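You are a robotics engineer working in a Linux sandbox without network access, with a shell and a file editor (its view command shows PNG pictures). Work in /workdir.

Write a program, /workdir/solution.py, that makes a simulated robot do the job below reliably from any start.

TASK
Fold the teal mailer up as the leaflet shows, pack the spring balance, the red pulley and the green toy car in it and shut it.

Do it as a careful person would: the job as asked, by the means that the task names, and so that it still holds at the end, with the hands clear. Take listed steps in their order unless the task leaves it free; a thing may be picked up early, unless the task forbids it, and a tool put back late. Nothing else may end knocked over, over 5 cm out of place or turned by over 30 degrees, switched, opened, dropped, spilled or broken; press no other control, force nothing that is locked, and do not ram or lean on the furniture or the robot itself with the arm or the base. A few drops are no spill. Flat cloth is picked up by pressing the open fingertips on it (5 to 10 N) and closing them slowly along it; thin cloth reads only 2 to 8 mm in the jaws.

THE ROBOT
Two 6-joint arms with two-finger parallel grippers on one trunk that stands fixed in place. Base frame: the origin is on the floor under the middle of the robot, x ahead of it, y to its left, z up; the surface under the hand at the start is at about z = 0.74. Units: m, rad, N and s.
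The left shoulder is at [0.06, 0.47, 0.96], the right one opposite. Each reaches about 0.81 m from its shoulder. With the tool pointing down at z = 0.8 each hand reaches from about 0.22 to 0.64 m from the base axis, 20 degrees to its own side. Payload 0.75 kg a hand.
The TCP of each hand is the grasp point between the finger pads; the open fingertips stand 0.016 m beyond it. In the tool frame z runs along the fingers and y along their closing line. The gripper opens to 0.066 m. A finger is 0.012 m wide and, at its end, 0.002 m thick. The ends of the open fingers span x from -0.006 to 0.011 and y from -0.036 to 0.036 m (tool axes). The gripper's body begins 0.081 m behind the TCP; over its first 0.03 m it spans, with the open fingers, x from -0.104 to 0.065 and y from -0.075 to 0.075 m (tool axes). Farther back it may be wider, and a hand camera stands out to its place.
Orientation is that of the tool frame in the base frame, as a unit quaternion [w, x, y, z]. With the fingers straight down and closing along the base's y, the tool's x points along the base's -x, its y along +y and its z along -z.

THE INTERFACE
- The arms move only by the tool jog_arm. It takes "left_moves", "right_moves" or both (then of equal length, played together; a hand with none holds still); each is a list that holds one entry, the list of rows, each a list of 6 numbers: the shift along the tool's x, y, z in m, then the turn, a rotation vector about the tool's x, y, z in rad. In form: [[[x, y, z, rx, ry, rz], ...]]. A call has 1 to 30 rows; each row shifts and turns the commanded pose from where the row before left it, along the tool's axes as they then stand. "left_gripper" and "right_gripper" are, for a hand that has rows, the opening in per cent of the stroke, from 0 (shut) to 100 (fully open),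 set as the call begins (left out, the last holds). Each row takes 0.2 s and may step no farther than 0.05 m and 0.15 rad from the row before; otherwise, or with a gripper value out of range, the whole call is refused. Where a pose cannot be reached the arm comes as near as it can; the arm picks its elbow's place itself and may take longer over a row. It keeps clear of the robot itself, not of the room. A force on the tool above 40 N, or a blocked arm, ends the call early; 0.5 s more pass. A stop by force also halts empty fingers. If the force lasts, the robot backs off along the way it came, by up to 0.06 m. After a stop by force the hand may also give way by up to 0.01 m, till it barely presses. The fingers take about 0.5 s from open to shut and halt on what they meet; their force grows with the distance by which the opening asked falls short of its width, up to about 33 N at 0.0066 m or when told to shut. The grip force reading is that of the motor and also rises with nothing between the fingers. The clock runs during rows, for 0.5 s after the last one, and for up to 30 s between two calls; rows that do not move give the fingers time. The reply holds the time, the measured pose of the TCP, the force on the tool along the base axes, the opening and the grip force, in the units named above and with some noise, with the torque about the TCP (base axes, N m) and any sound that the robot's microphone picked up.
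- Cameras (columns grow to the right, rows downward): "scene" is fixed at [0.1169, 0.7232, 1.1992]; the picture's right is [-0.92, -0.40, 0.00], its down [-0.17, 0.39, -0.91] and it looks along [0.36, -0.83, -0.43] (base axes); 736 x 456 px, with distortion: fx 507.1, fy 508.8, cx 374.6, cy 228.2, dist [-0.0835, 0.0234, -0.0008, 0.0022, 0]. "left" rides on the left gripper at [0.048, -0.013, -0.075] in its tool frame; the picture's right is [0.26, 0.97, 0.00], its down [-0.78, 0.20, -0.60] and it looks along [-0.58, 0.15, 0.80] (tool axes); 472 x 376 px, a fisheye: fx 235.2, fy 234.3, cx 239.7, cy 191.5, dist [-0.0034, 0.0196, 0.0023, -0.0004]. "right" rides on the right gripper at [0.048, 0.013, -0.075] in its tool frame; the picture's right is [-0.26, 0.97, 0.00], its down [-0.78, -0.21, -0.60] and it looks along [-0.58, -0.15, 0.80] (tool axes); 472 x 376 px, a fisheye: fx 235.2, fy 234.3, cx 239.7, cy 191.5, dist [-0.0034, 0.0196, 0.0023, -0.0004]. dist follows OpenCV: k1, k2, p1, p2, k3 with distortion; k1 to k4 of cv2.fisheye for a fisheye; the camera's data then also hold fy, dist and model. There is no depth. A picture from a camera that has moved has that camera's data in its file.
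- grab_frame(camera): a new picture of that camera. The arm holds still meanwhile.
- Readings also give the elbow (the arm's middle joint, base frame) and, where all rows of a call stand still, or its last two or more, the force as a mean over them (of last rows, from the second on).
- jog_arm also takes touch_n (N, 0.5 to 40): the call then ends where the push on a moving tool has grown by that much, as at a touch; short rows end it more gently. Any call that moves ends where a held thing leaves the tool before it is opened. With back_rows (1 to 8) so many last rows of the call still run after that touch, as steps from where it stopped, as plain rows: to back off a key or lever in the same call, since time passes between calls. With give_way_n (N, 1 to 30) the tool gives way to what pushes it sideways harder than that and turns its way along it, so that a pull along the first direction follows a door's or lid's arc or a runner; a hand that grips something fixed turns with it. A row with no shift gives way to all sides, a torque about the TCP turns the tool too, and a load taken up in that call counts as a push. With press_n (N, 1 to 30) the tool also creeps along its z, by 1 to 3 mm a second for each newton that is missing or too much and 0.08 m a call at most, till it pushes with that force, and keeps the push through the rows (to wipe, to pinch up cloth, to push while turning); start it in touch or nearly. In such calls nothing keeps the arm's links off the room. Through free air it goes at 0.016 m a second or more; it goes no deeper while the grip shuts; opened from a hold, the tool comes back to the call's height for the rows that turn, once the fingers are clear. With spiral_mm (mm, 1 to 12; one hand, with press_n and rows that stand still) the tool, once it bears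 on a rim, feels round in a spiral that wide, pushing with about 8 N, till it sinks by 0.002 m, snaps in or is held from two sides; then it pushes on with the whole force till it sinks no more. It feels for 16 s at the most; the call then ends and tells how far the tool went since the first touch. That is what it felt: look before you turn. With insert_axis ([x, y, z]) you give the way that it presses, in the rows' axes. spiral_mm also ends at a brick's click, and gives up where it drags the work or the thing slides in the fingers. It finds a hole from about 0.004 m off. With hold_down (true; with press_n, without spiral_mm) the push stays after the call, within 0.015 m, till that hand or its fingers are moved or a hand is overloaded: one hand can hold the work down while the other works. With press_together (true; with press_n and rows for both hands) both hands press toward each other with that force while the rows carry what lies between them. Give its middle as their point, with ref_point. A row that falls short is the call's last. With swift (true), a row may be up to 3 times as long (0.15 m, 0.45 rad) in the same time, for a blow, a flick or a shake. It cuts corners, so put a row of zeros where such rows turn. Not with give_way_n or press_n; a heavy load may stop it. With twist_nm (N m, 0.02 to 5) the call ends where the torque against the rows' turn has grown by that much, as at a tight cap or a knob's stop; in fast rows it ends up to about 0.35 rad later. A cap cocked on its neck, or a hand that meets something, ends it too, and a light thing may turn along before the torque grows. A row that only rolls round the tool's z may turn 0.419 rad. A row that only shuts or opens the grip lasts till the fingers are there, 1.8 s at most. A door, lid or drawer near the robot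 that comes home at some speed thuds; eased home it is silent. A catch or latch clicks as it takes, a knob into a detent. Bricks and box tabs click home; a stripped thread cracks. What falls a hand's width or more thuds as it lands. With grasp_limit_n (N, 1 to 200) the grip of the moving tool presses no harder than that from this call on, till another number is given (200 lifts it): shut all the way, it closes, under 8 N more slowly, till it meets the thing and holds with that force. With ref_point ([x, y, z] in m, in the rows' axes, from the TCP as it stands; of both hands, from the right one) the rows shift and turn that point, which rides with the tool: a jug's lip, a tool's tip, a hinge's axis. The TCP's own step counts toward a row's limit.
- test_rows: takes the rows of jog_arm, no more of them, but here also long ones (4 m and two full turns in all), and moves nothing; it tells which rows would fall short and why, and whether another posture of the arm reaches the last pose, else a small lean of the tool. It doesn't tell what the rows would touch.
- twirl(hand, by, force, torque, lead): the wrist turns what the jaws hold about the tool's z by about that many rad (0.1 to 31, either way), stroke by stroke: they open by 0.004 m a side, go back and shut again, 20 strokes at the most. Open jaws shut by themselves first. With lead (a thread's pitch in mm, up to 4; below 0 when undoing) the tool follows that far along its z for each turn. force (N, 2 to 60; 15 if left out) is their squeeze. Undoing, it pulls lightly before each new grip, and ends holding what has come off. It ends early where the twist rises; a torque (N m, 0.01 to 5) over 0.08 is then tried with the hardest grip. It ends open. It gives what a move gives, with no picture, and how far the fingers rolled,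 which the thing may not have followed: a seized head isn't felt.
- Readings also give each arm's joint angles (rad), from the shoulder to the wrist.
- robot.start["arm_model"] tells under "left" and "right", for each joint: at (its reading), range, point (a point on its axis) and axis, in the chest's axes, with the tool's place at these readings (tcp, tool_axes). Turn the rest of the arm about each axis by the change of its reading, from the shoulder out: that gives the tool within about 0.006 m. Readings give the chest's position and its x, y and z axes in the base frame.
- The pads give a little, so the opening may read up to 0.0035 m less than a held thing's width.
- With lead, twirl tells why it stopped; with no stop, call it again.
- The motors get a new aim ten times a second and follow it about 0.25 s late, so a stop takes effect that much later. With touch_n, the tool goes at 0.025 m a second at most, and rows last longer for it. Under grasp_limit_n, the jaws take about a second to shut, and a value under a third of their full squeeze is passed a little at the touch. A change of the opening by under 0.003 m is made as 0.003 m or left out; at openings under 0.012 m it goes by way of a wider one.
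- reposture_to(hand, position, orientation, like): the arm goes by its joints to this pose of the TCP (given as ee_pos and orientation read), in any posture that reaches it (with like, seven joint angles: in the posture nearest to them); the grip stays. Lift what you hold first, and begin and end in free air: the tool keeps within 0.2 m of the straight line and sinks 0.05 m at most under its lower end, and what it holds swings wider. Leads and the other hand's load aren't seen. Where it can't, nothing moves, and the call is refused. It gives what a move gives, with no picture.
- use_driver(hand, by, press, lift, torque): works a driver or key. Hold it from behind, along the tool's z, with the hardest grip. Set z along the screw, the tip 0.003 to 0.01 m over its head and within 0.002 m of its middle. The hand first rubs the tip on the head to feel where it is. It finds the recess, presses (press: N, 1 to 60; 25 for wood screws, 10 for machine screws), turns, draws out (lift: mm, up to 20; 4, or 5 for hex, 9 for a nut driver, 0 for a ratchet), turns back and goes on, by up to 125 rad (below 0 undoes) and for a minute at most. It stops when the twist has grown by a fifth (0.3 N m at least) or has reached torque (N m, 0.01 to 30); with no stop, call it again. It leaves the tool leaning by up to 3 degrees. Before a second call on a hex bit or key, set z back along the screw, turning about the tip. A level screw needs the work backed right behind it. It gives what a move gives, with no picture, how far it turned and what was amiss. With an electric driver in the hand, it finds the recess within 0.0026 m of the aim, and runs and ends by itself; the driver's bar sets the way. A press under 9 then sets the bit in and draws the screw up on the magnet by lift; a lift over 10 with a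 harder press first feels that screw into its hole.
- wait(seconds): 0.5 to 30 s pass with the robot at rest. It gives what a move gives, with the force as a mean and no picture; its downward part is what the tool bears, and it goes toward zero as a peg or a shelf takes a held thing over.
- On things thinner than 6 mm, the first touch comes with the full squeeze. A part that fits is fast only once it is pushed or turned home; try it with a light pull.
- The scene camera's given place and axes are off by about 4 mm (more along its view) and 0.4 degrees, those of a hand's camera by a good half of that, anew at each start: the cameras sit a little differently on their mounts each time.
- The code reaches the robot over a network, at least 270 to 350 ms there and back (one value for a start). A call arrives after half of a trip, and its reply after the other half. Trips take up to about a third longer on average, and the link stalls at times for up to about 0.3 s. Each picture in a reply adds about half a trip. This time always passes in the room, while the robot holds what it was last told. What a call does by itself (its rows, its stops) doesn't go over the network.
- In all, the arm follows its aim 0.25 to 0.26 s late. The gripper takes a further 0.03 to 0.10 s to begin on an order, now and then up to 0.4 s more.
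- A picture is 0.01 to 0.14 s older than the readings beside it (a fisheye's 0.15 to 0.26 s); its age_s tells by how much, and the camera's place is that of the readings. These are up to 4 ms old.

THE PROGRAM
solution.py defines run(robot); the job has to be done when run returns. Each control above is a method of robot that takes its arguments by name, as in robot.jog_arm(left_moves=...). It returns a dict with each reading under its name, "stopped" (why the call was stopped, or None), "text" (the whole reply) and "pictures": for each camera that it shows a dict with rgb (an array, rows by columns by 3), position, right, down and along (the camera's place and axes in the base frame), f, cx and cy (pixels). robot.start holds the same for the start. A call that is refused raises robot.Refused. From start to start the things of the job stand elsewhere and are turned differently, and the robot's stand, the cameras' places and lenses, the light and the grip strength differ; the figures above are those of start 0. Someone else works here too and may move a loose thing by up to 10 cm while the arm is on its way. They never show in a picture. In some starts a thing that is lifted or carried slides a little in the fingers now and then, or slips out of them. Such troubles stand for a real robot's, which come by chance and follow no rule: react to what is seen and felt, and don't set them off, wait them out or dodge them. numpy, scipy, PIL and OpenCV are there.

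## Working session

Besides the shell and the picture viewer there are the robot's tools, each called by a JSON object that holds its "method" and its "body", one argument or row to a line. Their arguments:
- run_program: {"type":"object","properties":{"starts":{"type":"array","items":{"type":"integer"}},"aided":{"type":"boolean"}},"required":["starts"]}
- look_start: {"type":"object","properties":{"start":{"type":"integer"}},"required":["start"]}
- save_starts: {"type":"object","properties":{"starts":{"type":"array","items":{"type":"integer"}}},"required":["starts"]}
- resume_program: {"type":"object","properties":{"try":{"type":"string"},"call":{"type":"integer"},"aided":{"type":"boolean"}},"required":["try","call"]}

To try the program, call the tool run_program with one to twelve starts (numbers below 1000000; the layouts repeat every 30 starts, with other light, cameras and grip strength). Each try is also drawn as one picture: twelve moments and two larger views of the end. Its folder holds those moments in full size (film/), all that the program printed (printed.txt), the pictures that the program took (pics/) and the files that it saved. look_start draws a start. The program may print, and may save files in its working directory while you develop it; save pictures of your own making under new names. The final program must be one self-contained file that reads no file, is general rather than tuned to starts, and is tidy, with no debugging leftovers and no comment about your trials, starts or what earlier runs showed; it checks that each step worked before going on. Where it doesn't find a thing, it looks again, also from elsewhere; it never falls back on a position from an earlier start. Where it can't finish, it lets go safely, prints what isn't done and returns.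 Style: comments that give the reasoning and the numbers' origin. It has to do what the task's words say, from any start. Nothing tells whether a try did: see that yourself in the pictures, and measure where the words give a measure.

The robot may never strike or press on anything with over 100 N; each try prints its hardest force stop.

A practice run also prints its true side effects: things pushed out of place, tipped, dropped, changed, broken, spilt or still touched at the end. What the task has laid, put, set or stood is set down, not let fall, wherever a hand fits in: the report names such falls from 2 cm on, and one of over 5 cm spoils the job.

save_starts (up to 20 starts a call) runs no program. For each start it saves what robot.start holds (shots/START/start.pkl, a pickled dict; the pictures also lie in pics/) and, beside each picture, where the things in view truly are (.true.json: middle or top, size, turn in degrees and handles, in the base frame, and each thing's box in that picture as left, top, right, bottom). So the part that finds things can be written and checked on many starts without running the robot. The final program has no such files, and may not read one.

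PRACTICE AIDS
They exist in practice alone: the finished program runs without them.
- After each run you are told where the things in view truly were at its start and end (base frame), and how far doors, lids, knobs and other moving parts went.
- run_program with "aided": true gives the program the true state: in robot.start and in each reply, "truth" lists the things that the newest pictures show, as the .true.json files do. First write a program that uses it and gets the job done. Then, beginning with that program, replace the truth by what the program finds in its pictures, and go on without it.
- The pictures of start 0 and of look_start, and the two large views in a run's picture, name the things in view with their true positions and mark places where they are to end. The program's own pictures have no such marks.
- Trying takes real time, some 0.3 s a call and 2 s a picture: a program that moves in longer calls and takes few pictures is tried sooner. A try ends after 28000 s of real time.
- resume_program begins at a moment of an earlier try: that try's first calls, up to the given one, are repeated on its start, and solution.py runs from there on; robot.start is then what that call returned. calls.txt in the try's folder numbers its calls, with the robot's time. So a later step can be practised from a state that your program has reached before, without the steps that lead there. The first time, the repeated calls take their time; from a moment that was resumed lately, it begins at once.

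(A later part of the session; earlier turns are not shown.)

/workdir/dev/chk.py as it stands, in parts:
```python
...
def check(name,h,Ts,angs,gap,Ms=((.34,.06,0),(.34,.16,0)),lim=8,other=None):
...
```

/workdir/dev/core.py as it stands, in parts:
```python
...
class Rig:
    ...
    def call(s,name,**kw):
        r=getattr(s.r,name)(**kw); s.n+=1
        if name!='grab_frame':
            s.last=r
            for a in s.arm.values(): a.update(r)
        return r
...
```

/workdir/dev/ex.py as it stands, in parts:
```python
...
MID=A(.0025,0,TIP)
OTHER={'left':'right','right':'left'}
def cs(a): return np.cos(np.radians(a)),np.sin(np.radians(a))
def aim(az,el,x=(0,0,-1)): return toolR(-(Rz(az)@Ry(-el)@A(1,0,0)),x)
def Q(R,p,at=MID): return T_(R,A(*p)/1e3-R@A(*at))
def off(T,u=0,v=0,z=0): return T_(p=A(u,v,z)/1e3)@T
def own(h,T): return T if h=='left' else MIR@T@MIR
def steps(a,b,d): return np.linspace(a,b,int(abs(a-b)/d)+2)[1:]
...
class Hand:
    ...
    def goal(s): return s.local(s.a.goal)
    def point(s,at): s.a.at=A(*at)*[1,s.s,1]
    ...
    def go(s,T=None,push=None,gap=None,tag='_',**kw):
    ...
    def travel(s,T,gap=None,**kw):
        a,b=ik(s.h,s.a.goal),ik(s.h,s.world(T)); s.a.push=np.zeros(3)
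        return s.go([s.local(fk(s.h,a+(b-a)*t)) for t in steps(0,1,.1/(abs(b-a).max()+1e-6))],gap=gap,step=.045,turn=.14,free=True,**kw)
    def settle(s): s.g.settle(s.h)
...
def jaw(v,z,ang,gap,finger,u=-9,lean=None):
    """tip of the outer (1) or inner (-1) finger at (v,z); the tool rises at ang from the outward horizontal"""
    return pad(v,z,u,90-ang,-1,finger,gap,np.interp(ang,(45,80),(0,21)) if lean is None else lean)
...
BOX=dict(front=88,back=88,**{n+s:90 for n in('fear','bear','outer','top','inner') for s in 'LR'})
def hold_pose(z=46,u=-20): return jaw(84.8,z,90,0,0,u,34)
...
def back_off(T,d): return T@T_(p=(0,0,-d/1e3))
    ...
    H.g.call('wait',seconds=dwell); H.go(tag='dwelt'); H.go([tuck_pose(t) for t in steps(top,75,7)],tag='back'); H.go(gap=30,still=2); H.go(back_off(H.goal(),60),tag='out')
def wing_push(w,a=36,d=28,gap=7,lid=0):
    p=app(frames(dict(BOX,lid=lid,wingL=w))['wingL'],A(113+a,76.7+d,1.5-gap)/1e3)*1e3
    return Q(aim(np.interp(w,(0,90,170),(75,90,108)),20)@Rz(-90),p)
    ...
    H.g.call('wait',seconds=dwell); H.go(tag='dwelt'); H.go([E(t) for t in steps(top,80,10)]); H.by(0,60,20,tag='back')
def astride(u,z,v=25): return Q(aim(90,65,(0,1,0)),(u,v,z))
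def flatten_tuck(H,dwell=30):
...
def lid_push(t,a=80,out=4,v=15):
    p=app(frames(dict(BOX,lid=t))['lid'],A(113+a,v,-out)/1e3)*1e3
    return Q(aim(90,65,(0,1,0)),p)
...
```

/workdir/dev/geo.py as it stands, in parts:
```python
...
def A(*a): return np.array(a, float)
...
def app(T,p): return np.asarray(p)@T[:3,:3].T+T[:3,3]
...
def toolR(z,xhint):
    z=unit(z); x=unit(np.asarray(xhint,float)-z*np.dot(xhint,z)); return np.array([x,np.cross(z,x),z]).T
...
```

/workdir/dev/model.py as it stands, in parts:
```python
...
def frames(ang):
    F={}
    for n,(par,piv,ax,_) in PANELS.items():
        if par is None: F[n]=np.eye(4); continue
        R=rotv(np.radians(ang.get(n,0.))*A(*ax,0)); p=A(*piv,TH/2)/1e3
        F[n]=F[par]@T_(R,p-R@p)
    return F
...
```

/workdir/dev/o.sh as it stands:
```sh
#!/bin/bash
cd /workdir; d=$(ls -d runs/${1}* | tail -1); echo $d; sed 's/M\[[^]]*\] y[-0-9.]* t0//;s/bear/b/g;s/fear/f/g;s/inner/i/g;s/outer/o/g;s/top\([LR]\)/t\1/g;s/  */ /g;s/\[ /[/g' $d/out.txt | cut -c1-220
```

{"method": "resume_program", "body": {
  "try": "runs/039_start23",
  "call": 316,
  "aided": true
}}

```text
start 23: the program ran to its end; ended at 1049 s after 138 calls; force stops 0; side effects: none; picture: runs/042_start23/film.png
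truly, at the start (base frame, m): teal mailer middle [0.343, 0.072, 0.741], turned -95.0 degrees; spring balance middle [0.44, -0.339, 0.77], turned 4.0 degrees; teal mailer inside top [0.347, 0.071, 0.743], turned -95.0 degrees; red pulley middle [0.433, -0.269, 0.77], turned 4.0 degrees; green toy car middle [0.442, -0.409, 0.774], turned 4.0 degrees; green car rear left wheel middle [0.419, -0.4, 0.768], turned to 0.0 degrees (shut 0.0, open 360.0); goods board middle [0.437, -0.339, 0.754], turned 4.0 degrees; green car front left wheel middle [0.465, -0.397, 0.768], turned to 0.0 degrees (shut 0.0, open 360.0); teal mailer back wall middle [0.426, 0.064, 0.741], turned to -0.0 degrees (shut 90.0, open 0.0); teal mailer right outer wall middle [0.332, -0.046, 0.741], turned to -0.0 degrees (shut 90.0, open 0.0); teal mailer right back ear middle [0.415, -0.044, 0.741], turned to 0.0 degrees (shut 90.0, open 0.0); teal mailer front wall middle [0.26, 0.079, 0.741], turned to 0.0 degrees (shut 90.0, open 0.0); teal mailer right wall top middle [0.329, -0.079, 0.741], turned to 0.0 degrees (shut 90.0, open 0.0); teal mailer right front ear middle [0.251, -0.029, 0.741], turned to -0.0 degrees (shut 90.0, open 0.0); teal mailer right inner wall middle [0.326, -0.111, 0.741], turned to 0.0 degrees (shut 90.0, open 0.0); teal mailer lid middle [0.508, 0.056, 0.741], turned to -0.0 degrees (shut 90.0, open 0.0)
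truly, at the end (base frame, m): teal mailer middle [0.237, 0.088, 0.741], turned -95.0 degrees; spring balance middle [0.44, -0.339, 0.77], turned 4.0 degrees; teal mailer inside top [0.241, 0.088, 0.743], turned -95.0 degrees; red pulley middle [0.433, -0.269, 0.77], turned 4.0 degrees; green toy car middle [0.442, -0.409, 0.774], turned 4.0 degrees; teal mailer lid middle [0.26, 0.086, 0.843], turned to 34.3 degrees (shut 90.0, open 0.0); teal mailer tuck flap middle [0.213, 0.09, 0.866], turned to 104.1 degrees (shut 90.0, open 0.0); teal mailer left lid wing middle [0.268, 0.184, 0.844], turned to -2.0 degrees (shut 90.0, open 0.0); teal mailer right lid wing middle [0.252, -0.012, 0.844], turned to -2.0 degrees (shut 90.0, open 0.0); teal mailer back wall middle [0.29, 0.084, 0.771], turned to 90.7 degrees (shut 90.0, open 0.0); teal mailer left wall top middle [0.244, 0.173, 0.8], turned to 93.7 degrees (shut 90.0, open 0.0); teal mailer right wall top middle [0.23, 0.003, 0.8], turned to 93.1 degrees (shut 90.0, open 0.0); teal mailer left inner wall middle [0.244, 0.169, 0.771], turned to 85.6 degrees (shut 90.0, open 0.0); teal mailer left outer wall middle [0.244, 0.176, 0.771], turned to 89.5 degrees (shut 90.0, open 0.0); teal mailer right back ear middle [0.26, 0.001, 0.769], turned to 89.5 degrees (shut 90.0, open 0.0); teal mailer right inner wall middle [0.23, 0.007, 0.771], turned to 86.2 degrees (shut 90.0, open 0.0)
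truly, parts that move: green car rear left wheel turns from 0 (shut) to 360 (open) degrees: 0 at the start, 0 to 0 on the way, 0 at the end; green car front left wheel turns from 0 (shut) to 360 (open) degrees: 0 at the start, 0 to 0 on the way, 0 at the end; teal mailer back wall turns from 90 (shut) to 0 (open) degrees: -0 at the start, -0 to 91.2 on the way, 90.7 at the end; teal mailer right outer wall turns from 90 (shut) to 0 (open) degrees: -0 at the start, -0 to 90.4 on the way, 89.5 at the end; teal mailer right back ear turns from 90 (shut) to 0 (open) degrees: 0 at the start, 0 to 90 on the way, 89.5 at the end; teal mailer front wall turns from 90 (shut) to 0 (open) degrees: 0 at the start, 0 to 89.6 on the way, 89.6 at the end; teal mailer right wall top turns from 90 (shut) to 0 (open) degrees: 0 at the start, 0 to 94.3 on the way, 93.1 at the end; teal mailer right front ear turns from 90 (shut) to 0 (open) degrees: -0 at the start, -0 to 90 on the way, 89.5 at the end
```

```bash
cd /workdir; dev/o.sh | sed -E 's/ [bf][LR]:(89|90)//g; s/ (iR:8[5-7]|o[LR]:(89|90)|tR:9[3-5])//g; s/ (back|front):88//g'
```

```text
runs/042_start23
319 ell l at[-6.9 137.3 86.2] e[2.1 -0.5 5.5] F[0 0 -3] g56.0 iL:10 oL:50 tL:49
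320 ell l at[-6.5 97.5 78.5] e[2.5 -1.3 -0.4] F[-3 3 2] g55.8 bL:87 fL:87 iL:14 oL:69 tL:62
321 ell l at[-6.5 76. 66.3] e[2.5 0.1 2.3] F[-2 2 2] g56.0 iL:15 oL:82 tL:71
322 ell l at[-6.1 71.1 49.8] e[2.9 -1.8 2.5] F[-2 3 3] g56.0 iL:18 oL:85 tL:86
323 roll l at[-7.4 72.4 38. ] e[1.6 -0.2 0.5] F[-2 1 3] g52.3 iL:45 oL:85 tL:80
324 roll l at[-8.5 72.8 30.5] e[0.5 0.1 0.4] F[-1 1 2] g42.6 iL:52 oL:88 tL:88
325 roll l at[-9.6 75. 24.5] e[-0.6 -1.1 -0.2] F[-2 1 3] g32.8 iL:55 tL:98
326 level l at[-9.5 75.5 24.9] e[-0.5 -3.5 0.4] F[-4 1 0] g23.2 iL:62 tL:98
327 home l at[-7.7 81.6 28.1] e[1.3 -2.9 3.6] F[3 -4 -9] g8.3 iL:107 tL:73
330 ! heard: click, click
330 light l at[-7.8 81.7 39.6] e[1.2 -2.8 1.6] F[-2 0 2] g9.0 back:89 front:89 iL:100 tL:81
331 drag l at[-8.5 81.8 27. ] e[0.5 -2.7 -1. ] F[3 -5 16] g9.3 back:89 front:89 iL:99 tL:82
334 away l at[-7.3 81. 108.7] e[1.7 -3.5 5.7] F[0 -1 -3] g35.8 back:89 front:89 iL:97 tL:82
339 near l at[-6.4 81. 64.3] e[1.6 -1.5 1.3] F[0 0 2] g0.0 back:89 front:89 iL:97 tL:82
340 press10 l at[-7.3 81.3 63.1] e[0.7 -1.2 0.1] F[3 -2 10] g0.0 back:89 front:89 iL:97 tL:82
341 press16 l at[-7.4 81.3 62.7] e[0.6 -1.2 -0.3] F[3 -3 13] g0.0 back:89 front:89 iL:96 tL:83
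342 press22 l at[-9. 82.6 62.6] e[-1. 0.1 -0.4] F[6 -6 18] g0.0 back:89 front:89 iL:95 tL:85
344 up l at[-7.4 81.8 119.5] e[0.6 -0.7 6.5] F[0 0 -2] g0.0 back:89 front:89 iL:93 tL:87
353 pic scene moved 0.0 -0.4 0.0deg iL:93 tL:87
353 == state box
355 at r at[-17. -84.6 49.6] e[3. 0.2 3.6] F[0 -1 2] g36.0 back:89 front:89 tL:87
358 pinch r at[-19.5 -83. 48.8] e[0.5 1.8 2.8] F[-1 0 -4] g8.6 back:89 front:89 tL:87
359 hold r at[-20. -83.7 44.5] e[-0. 1.1 -1.5] F[0 2 10] g8.6 back:89 front:89 tL:87
364 pinch l at[61.1 59.5 190.1] e[0.6 -0.5 1. ] F[1 -2 4] g1.9 back:89 front:89
365 tuck45 l at[39.9 58.6 185.4] e[-3.5 -1.4 2.7] F[1 -1 4] g2.1 back:89 front:89 lid:2 tuck:38
366 tuck90 l at[32.8 58.9 168. ] e[-2.9 -1.1 2. ] F[-3 1 3] g1.9 front:89 tL:87 tuck:85
367 tuck135 l at[40. 58.9 149.4] e[-2.1 -1.1 0.7] F[-4 2 3] g1.9 front:89 tL:87 tuck:131
369 dwelt l at[40.7 58.6 149.5] e[-1.4 -1.4 0.8] F[-3 1 3] g1.9 front:89 tL:87 tuck:131
370 back l at[34.2 58.3 173.9] e[-2.5 -1.7 1.8] F[-1 0 0] g1.9 front:90 tL:87 tuck:71
372 out l at[11.7 110.3 179.1] e[-0.8 -4.1 -0.5] F[2 0 -4] g30.1 back:90 front:90 tL:87 tuck:71
375 down l at[48.6 25.5 176. ] e[-0.4 0.5 1. ] F[0 0 4] g44.0 back:89 front:90 tuck:81
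376 down l at[47.5 24.9 163.1] e[-0.5 -0.1 3.1] F[1 0 3] g44.0 back:89 front:90 tuck:101
377 down l at[48.1 23.7 148.4] e[-0.9 -1.3 3.4] F[1 1 6] g44.2 back:89 front:90 lid:3 tuck:126
378 down l at[51.8 22.6 139.5] e[-0.2 -2.4 4.5] F[-5 3 3] g44.2 front:90 tL:87 tuck:137
379 shut l at[54. 22.8 139. ] e[-1. -2.2 4. ] F[-6 2 1] g24.0 front:90 lid:-3 tL:87 tuck:147
380 flat l at[57.1 23.1 139.2] e[1.1 -1.9 4.2] F[-4 1 0] g6.6 back:89 front:90 tuck:172
382 dwelt l at[56. 22.8 136.9] e[-0. -2.2 1.9] F[5 -3 7] g7.0 front:90 tL:87 tuck:172
383 open l at[45. 25.9 145.5] e[0. 0.9 5.5] F[6 -4 0] g43.8 front:90 tL:87 tuck:125
384 up l at[46.3 25. 222. ] e[1.3 0. 7. ] F[1 0 -2] g43.7 back:89 front:90 tuck:104
385 pic scene moved 2.7 -0.9 -1.5deg back:89 front:90 tuck:104
385 == state flat
391 wing45 l at[46.1 103.8 99.4] e[3.7 2.3 2.5] F[6 0 -4] g0.0 front:90 tL:87 wingL:6
392 wing90 l at[36.4 89.1 101.6] e[7. 5.4 4.2] F[6 0 -3] g0.0 front:90 tL:87 wingL:5
393 wing135 l at[41.1 73.9 101. ] e[8.5 12.1 3.7] F[5 5 -1] g0.0 M[.336, .074, .742] y-3.0 t1 iL:93 lid:9 tL:87 wingL:20
394 wing160 l at[50.5 66.5 100. ] e[9.4 13.7 3. ] F[5 4 -3] g0.0 M[.338, .073, .743] y-4.0 t1 front:90 lid:7 tL:87 wingL:30
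396 dwelt l at[50.8 65.3 100.5] e[9.6 12.5 3.4] F[0 6 4] g0.0 M[.338, .073, .743] y-4.0 t1 front:90 lid:8 tL:87 wingL:31
398 back l at[28.1 148.8 116.4] e[-2.8 0.4 -1. ] F[3 -1 -4] g0.0 back:91 front:90 tL:87 wingL:15
408 pic scene moved -2.9 2.4 1.9deg iL:93 tL:87 wingL:15
408 == state wingL
410 at l at[-18.4 87.8 47.5] e[1.6 3. 1.5] F[-3 2 2] g36.0 back:91 front:90 iL:93 tL:87 tuck:104 wingL:15
413 pinch l at[-20.4 83.4 46.2] e[-0.4 -1.4 0.2] F[1 -4 5] g8.6 back:91 front:90 iL:94 tL:87 tuck:104 wingL:15
414 hold l at[-20.5 83.8 46.1] e[-0.5 -1. 0.1] F[3 -4 9] g8.6 back:91 front:90 iL:94 tL:87 tuck:104 wingL:15
419 wing45 r at[47.6 -103.4 100.2] e[5.1 -2. 3.3] F[4 3 -3] g0.0 front:90 iL:94 tL:87 wingL:15 wingR:6
420 wing90 r at[39.7 -87.1 100.7] e[10.4 -3.4 3.3] F[6 2 -3] g0.0 front:90 iL:94 tL:87 wingL:15 wingR:7
421 wing135 r at[44. -69.3 95.4] e[11.4 -7.4 -1.9] F[0 -7 4] g0.0 iL:94 lid:9 tL:87 wingL:15 wingR:21
422 wing160 r at[51.6 -60.6 94.7] e[10.4 -7.8 -2.4] F[0 -7 2] g0.0 M[.336, .076, .742] y-9.0 t1 iL:94 lid:6 tL:87 wingL:15 wingR:31
424 dwelt r at[51. -58.8 94.9] e[9.8 -6. -2.1] F[4 0 0] g0.0 M[.336, .078, .743] y-9.0 t1 iL:94 lid:6 tL:87 wingL:15 wingR:31
426 back r at[32.2 -148.4 119.4] e[1.2 0. 2. ] F[3 3 -3] g0.0 back:91 front:90 iL:94 tL:87 wingL:15 wingR:16
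436 pic scene moved -0.2 1.7 -1.8deg iL:93 tL:86 wingL:15 wingR:16
436 == state wings
441 lid20 l at[37.1 17. 142.8] e[-0.9 2. 4.1] F[5 -3 0] g0.0 back:91 iL:93 lid:3 tL:86 tuck:104 wingL:15 wingR:16
442 lid35 l at[16.3 16.5 133.7] e[-0.5 1.5 3.4] F[5 -3 -2] g0.0 back:91 iL:93 lid:3 tL:86 tuck:104 wingL:15 wingR:16
443 lid50 l at[-2. 15.3 119.9] e[-1.4 0.3 2.8] F[5 -3 -1] g0.0 back:91 iL:93 lid:3 tL:86 tuck:104 wingL:15 wingR:16
444 lid60 l at[-12.1 17.1 104.9] e[-2.2 2.1 -1.1] F[0 0 1] g0.0 back:91 iL:93 lid:2 tL:86 tuck:104 wingL:15 wingR:16
445 lid70 l at[-18.3 17.3 92.5] e[-1.4 2.3 -1. ] F[1 -1 3] g0.0 back:91 iL:93 tL:86 tuck:104 wingL:15 wingR:16
446 lid80 l at[-16.8 16.1 90.9] e[4.8 1.1 11. ] F[-1 7 25] g0.0 back:91 iL:93 tL:86 tuck:110 wingL:15 wingR:16
447 lid90 l at[-14.8 15.1 79.7] e[9. 0.1 13.9] F[1 3 19] g0.0 M[.263, .077, .765] y6.0 t27 back:91 front:90 iL:87 lid:45 tL:93 tuck:110 wingL:8
447 == state down
448 press3 l at[-16.4 15.6 74.3] e[7.4 0.6 8.5] F[3 -1 14] g0.0 M[.26, .08, .77] y2.0 t32 back:91 front:90 iL:86 lid:54 tL:93 tuck:109
449 press6 l at[-19.8 16.5 69.4] e[4. 1.5 3.6] F[3 -2 12] g0.0 M[.253, .084, .773] y-3.0 t36 back:91 front:90 iL:86 lid:60 tL:94 tuck:107 wingL:-5
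450 press10 l at[-24.5 18.8 61.9] e[-0.7 3.8 -3.9] F[2 -2 10] g0.0 M[.244, .092, .777] y-11.0 t41 back:91 front:90 iL:86 lid:69 tL:95 tuck:104 wingL:-11
452 up l at[-22.8 14.4 80.5] e[1. -0.6 4.7] F[0 -1 -3] g0.0 M[.237, .09, .764] y-9.0 t24 back:91 iL:86 lid:43 tL:94 tuck:104 wingL:-2 wingR:-2
453 up l at[-23.7 15.7 178.6] e[0.1 0.7 2.9] F[1 -1 -4] g0.0 back:91 iL:86 lid:34 tL:94 tuck:104 wingL:-2 wingR:-2
454 pic scene moved -106.8 -0.8 2.6deg back:91 iL:86 lid:34 tL:94 tuck:104 wingL:-2 wingR:-2
```

```bash
cd /workdir/dev
python3 - <<'E'
s=open('ex.py').read()
a=s.index('def wing_push'); b=s.index('def astride')
s=s[:a]+'''def wing_pose(w,el=30,a=60,d=37):
    F=frames(dict(BOX,wingL=w))['wingL']; z=-F[:3,:3]@A(cs(el)[1],cs(el)[0],0)
    return Q(toolR(z,-F[:3,0]),app(F,A(113+a,76.7+d,1.5)/1e3)*1e3)
def beside(u,v,z=118): return Q(aim(90,20,(0,0,-1)),(u,v,z))
def fold_wing(H,top=108,dwell=30):
    H.point(MID); H.travel(back_off(wing_pose(0),50),50); H.go(wing_pose(0),free=True); H.settle(); H.go(gap=0,still=3,tag='pinch')
    for a,b in((0,45),(45,90),(90,top)): H.go([wing_pose(t) for t in steps(a,b,6)],tag='wing%d'%b)
    H.g.call('wait',seconds=3); H.go([wing_pose(t) for t in steps(top,58,7)],tag='back'); H.go(gap=30,still=2); H.go(back_off(H.goal(),45),tag='out')
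    H.travel(beside(48,135),46); H.go(beside(48,108),free=True); H.settle()
    for u,v in((48,90),(48,75),(49,60),(52,48)): H.go(beside(u,v),step=.006,tag='in')
    H.go(beside(52,48),gap=30,rows=3,tag='shut'); H.go(beside(52,48),gap=18,rows=3,still=2,tag='flat')
    H.g.call('wait',seconds=dwell); H.go(tag='dwelt'); H.go(beside(45,55),gap=46,rows=3,still=1,tag='open'); H.go(beside(45,135),tag='off')
def ridge_hold(z): return jaw(85.5,z,58,0,0,-10,0)
def hold_ridge(H,F=8):
    H.point(MID); H.travel(off(ridge_hold(90),0,30,0),0); H.go(ridge_hold(72),free=True); H.settle(); H.go(ridge_hold(63),step=.004); H.go(push=(0,0,-F),rows=2,still=1,tag='hold'); H.g.held=(H.h,H.a.goal,F)
'''+s[b:]
open('ex.py','w').write(s)
E
cat > a.py <<'E'
exec(open('/workdir/dev/chk.py').read())
exec(open('/workdir/dev/ex.py').read())
for h,n in(('left','L'),('right','R')):
  Ms=((.345,.06,0),(.345,.0,0))
  m=lambda Ts:[own(h,T) for T in Ts]
  ho=(own(OTHER[h],hold_pose()),9)
  ws=[0,30,60,90,100,108]
  for el in(30,40): check('wing el%d'%el,h,m([wing_pose(w,el) for w in ws]),[dict(BOX,tuck=104,**{'wing'+n:w}) for w in ws],3,Ms,14,ho)
  check('beside',h,m([beside(48,135),beside(52,48)]),[dict(BOX,tuck=104,**{'wing'+n:w}) for w in(55,137)],46,Ms,14,ho)
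  S=[0,20,45,70,90]
  check('ridge',h,m([ridge_hold(63) for a in S]),[dict(BOX,lid=a,tuck=104,wingL=92,wingR=92) for a in S],0,Ms,14)
  check('lid',h,m([lid_push(a) for a in S]),[dict(BOX,lid=a,tuck=104,wingL=92,wingR=92) for a in S],0,Ms,14,(own(OTHER[h],ridge_hold(63)),0))
E
python3 a.py | sed -E 's/(tip|fing)[+-]\/(fear|bear|outer|top|inner)[LR] [0-9@]+ ?//g'
```

```text
wing el30: tip+/wingL 0@0 fing+/wingL 1@4 tip-/wingL 0@1 fing-/wingL 1@5 fing-/tuck 0@5 rail/other -8@4 fing+/tuck 4@5 fing-/other 13@5 fish/other 1@5 wrist/other 5@5
   y0.06 elbow 1.79..2.41 q3 -2.4..2.3 q4 0.58..1.19 roll -2.7..2.8
   y0.00 elbow 1.50..2.27 q3 -2.2..2.5 q4 0.53..1.28 roll -2.7..2.6
wing el40: tip+/wingL 0@0 fing+/wingL 1@4 tip-/wingL 0@0 fing-/wingL 1@1 fing+/tuck 1@5 fing-/tuck 0@3 rail/other 5@3 fish/other 2@5 wrist/other 13@5
   y0.06 elbow 1.77..2.32 q3 -2.0..1.9 q4 0.32..1.10 roll -2.3..2.4
   y0.00 elbow 1.49..2.17 q3 -1.7..2.0 q4 0.29..1.21 roll -2.2..2.1
beside: tip-/wingL 0@1 fing-/tuck 9@1 fing-/wingL 7@1
   y0.06 elbow 2.01..2.14 q3 1.6..1.7 q4 1.04..1.16 roll -2.6..-2.5
   y0.00 elbow 1.88..2.07 q3 1.7..1.8 q4 0.95..1.08 roll -2.6..-2.5
ridge: tip-/wingL 6@4 fing-/wingL 8@3 tip+/wingL 7@4 tip-/lid 7@4 fing-/lid 10@3 tip+/lid 9@4
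   y0.06 elbow 2.11..2.11 q3 1.0..1.0 q4 0.53..0.53 roll -0.2..-0.2
   y0.00 elbow 1.95..1.95 q3 0.9..0.9 q4 0.51..0.51 roll 0.0..0.0
lid: tip+/lid 2@4 tip+/tuck 10@0 fing+/lid 4@0 fing+/tuck 6@0 tip-/lid 0@0 tip-/tuck 8@1 fing-/lid 0@0 fing-/tuck 0@0
   y0.06 elbow 1.52..1.88 q3 0.4..0.5 q4 0.56..0.90 roll -1.1..-1.0
   y0.00 elbow 1.28..1.65 q3 0.4..0.4 q4 0.62..0.96 roll -0.9..-0.9
wing el30: tip+/wingR 0@1 fing+/wingR 1@5 tip-/wingR 0@0 fing-/wingR 1@4 fing+/tuck 0@5 rail/other -8@4 fing-/tuck 4@5 fing+/other 13@5 fish/other 1@5 wrist/other 5@5
   y0.06 elbow 1.14..2.10 q3 -1.9..2.6 q4 0.42..1.39 roll -2.8..2.4
   y0.00 elbow 1.50..2.27 q3 -2.2..2.5 q4 0.53..1.28 roll -2.7..2.6
wing el40: tip+/wingR 0@0 fing+/wingR 1@1 tip-/wingR 0@0 fing-/wingR 1@4 fing+/tuck 0@3 fing-/tuck 1@5 rail/other 5@3 fish/other 2@5 wrist/other 13@5
   y0.06 elbow 1.13..2.00 q3 -1.4..1.9 q4 0.18..1.34 roll -2.1..1.9
   y0.00 elbow 1.49..2.17 q3 -1.7..2.0 q4 0.29..1.21 roll -2.2..2.1
beside: tip+/wingR 0@1 fing+/tuck 9@1 fing+/wingR 7@1
   y0.06 elbow 1.72..1.96 q3 1.8..1.9 q4 0.85..0.99 roll -2.5..-2.4
   y0.00 elbow 1.88..2.07 q3 1.7..1.8 q4 0.95..1.08 roll -2.6..-2.5
ridge: tip+/wingR 6@4 fing+/wingR 8@3 tip-/wingR 7@4 tip+/lid 7@4 fing+/lid 10@3 tip-/lid 9@4
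   y0.06 elbow 1.75..1.75 q3 0.8..0.8 q4 0.52..0.52 roll 0.3..0.3
   y0.00 elbow 1.95..1.95 q3 0.9..0.9 q4 0.51..0.51 roll 0.0..0.0
lid: tip+/lid 0@0 tip+/tuck 8@1 fing+/lid 0@0 fing+/tuck 0@0 tip-/lid 2@4 tip-/tuck 10@0 fing-/lid 4@0 fing-/tuck 6@0
   y0.06 elbow 0.95..1.39 q3 0.3..0.3 q4 0.71..1.07 roll -0.8..-0.8
   y0.00 elbow 1.28..1.65 q3 0.4..0.4 q4 0.62..0.96 roll -0.9..-0.9
```

```bash
cd /workdir && ls dev && wc -l dev/*.py
```

```text
a.py
acc.pkl
b.py
band.py
c.py
cal.pkl
chk.py
core.py
dbg.py
e1.py
e2.py
e3.py
env.py
ex.py
geo.py
lib0.py
m0.png
m1.png
m2.png
mk.py
mk.sh
model.py
mont.py
o.sh
p.sh
parts.txt
z.png
   12 dev/a.py
   11 dev/b.py
   19 dev/band.py
    7 dev/c.py
   54 dev/chk.py
  151 dev/core.py
   48 dev/dbg.py
   11 dev/e1.py
   10 dev/e2.py
   19 dev/e3.py
   34 dev/env.py
  193 dev/ex.py
   74 dev/geo.py
   47 dev/lib0.py
   12 dev/mk.py
   95 dev/model.py
   10 dev/mont.py
  807 total
```

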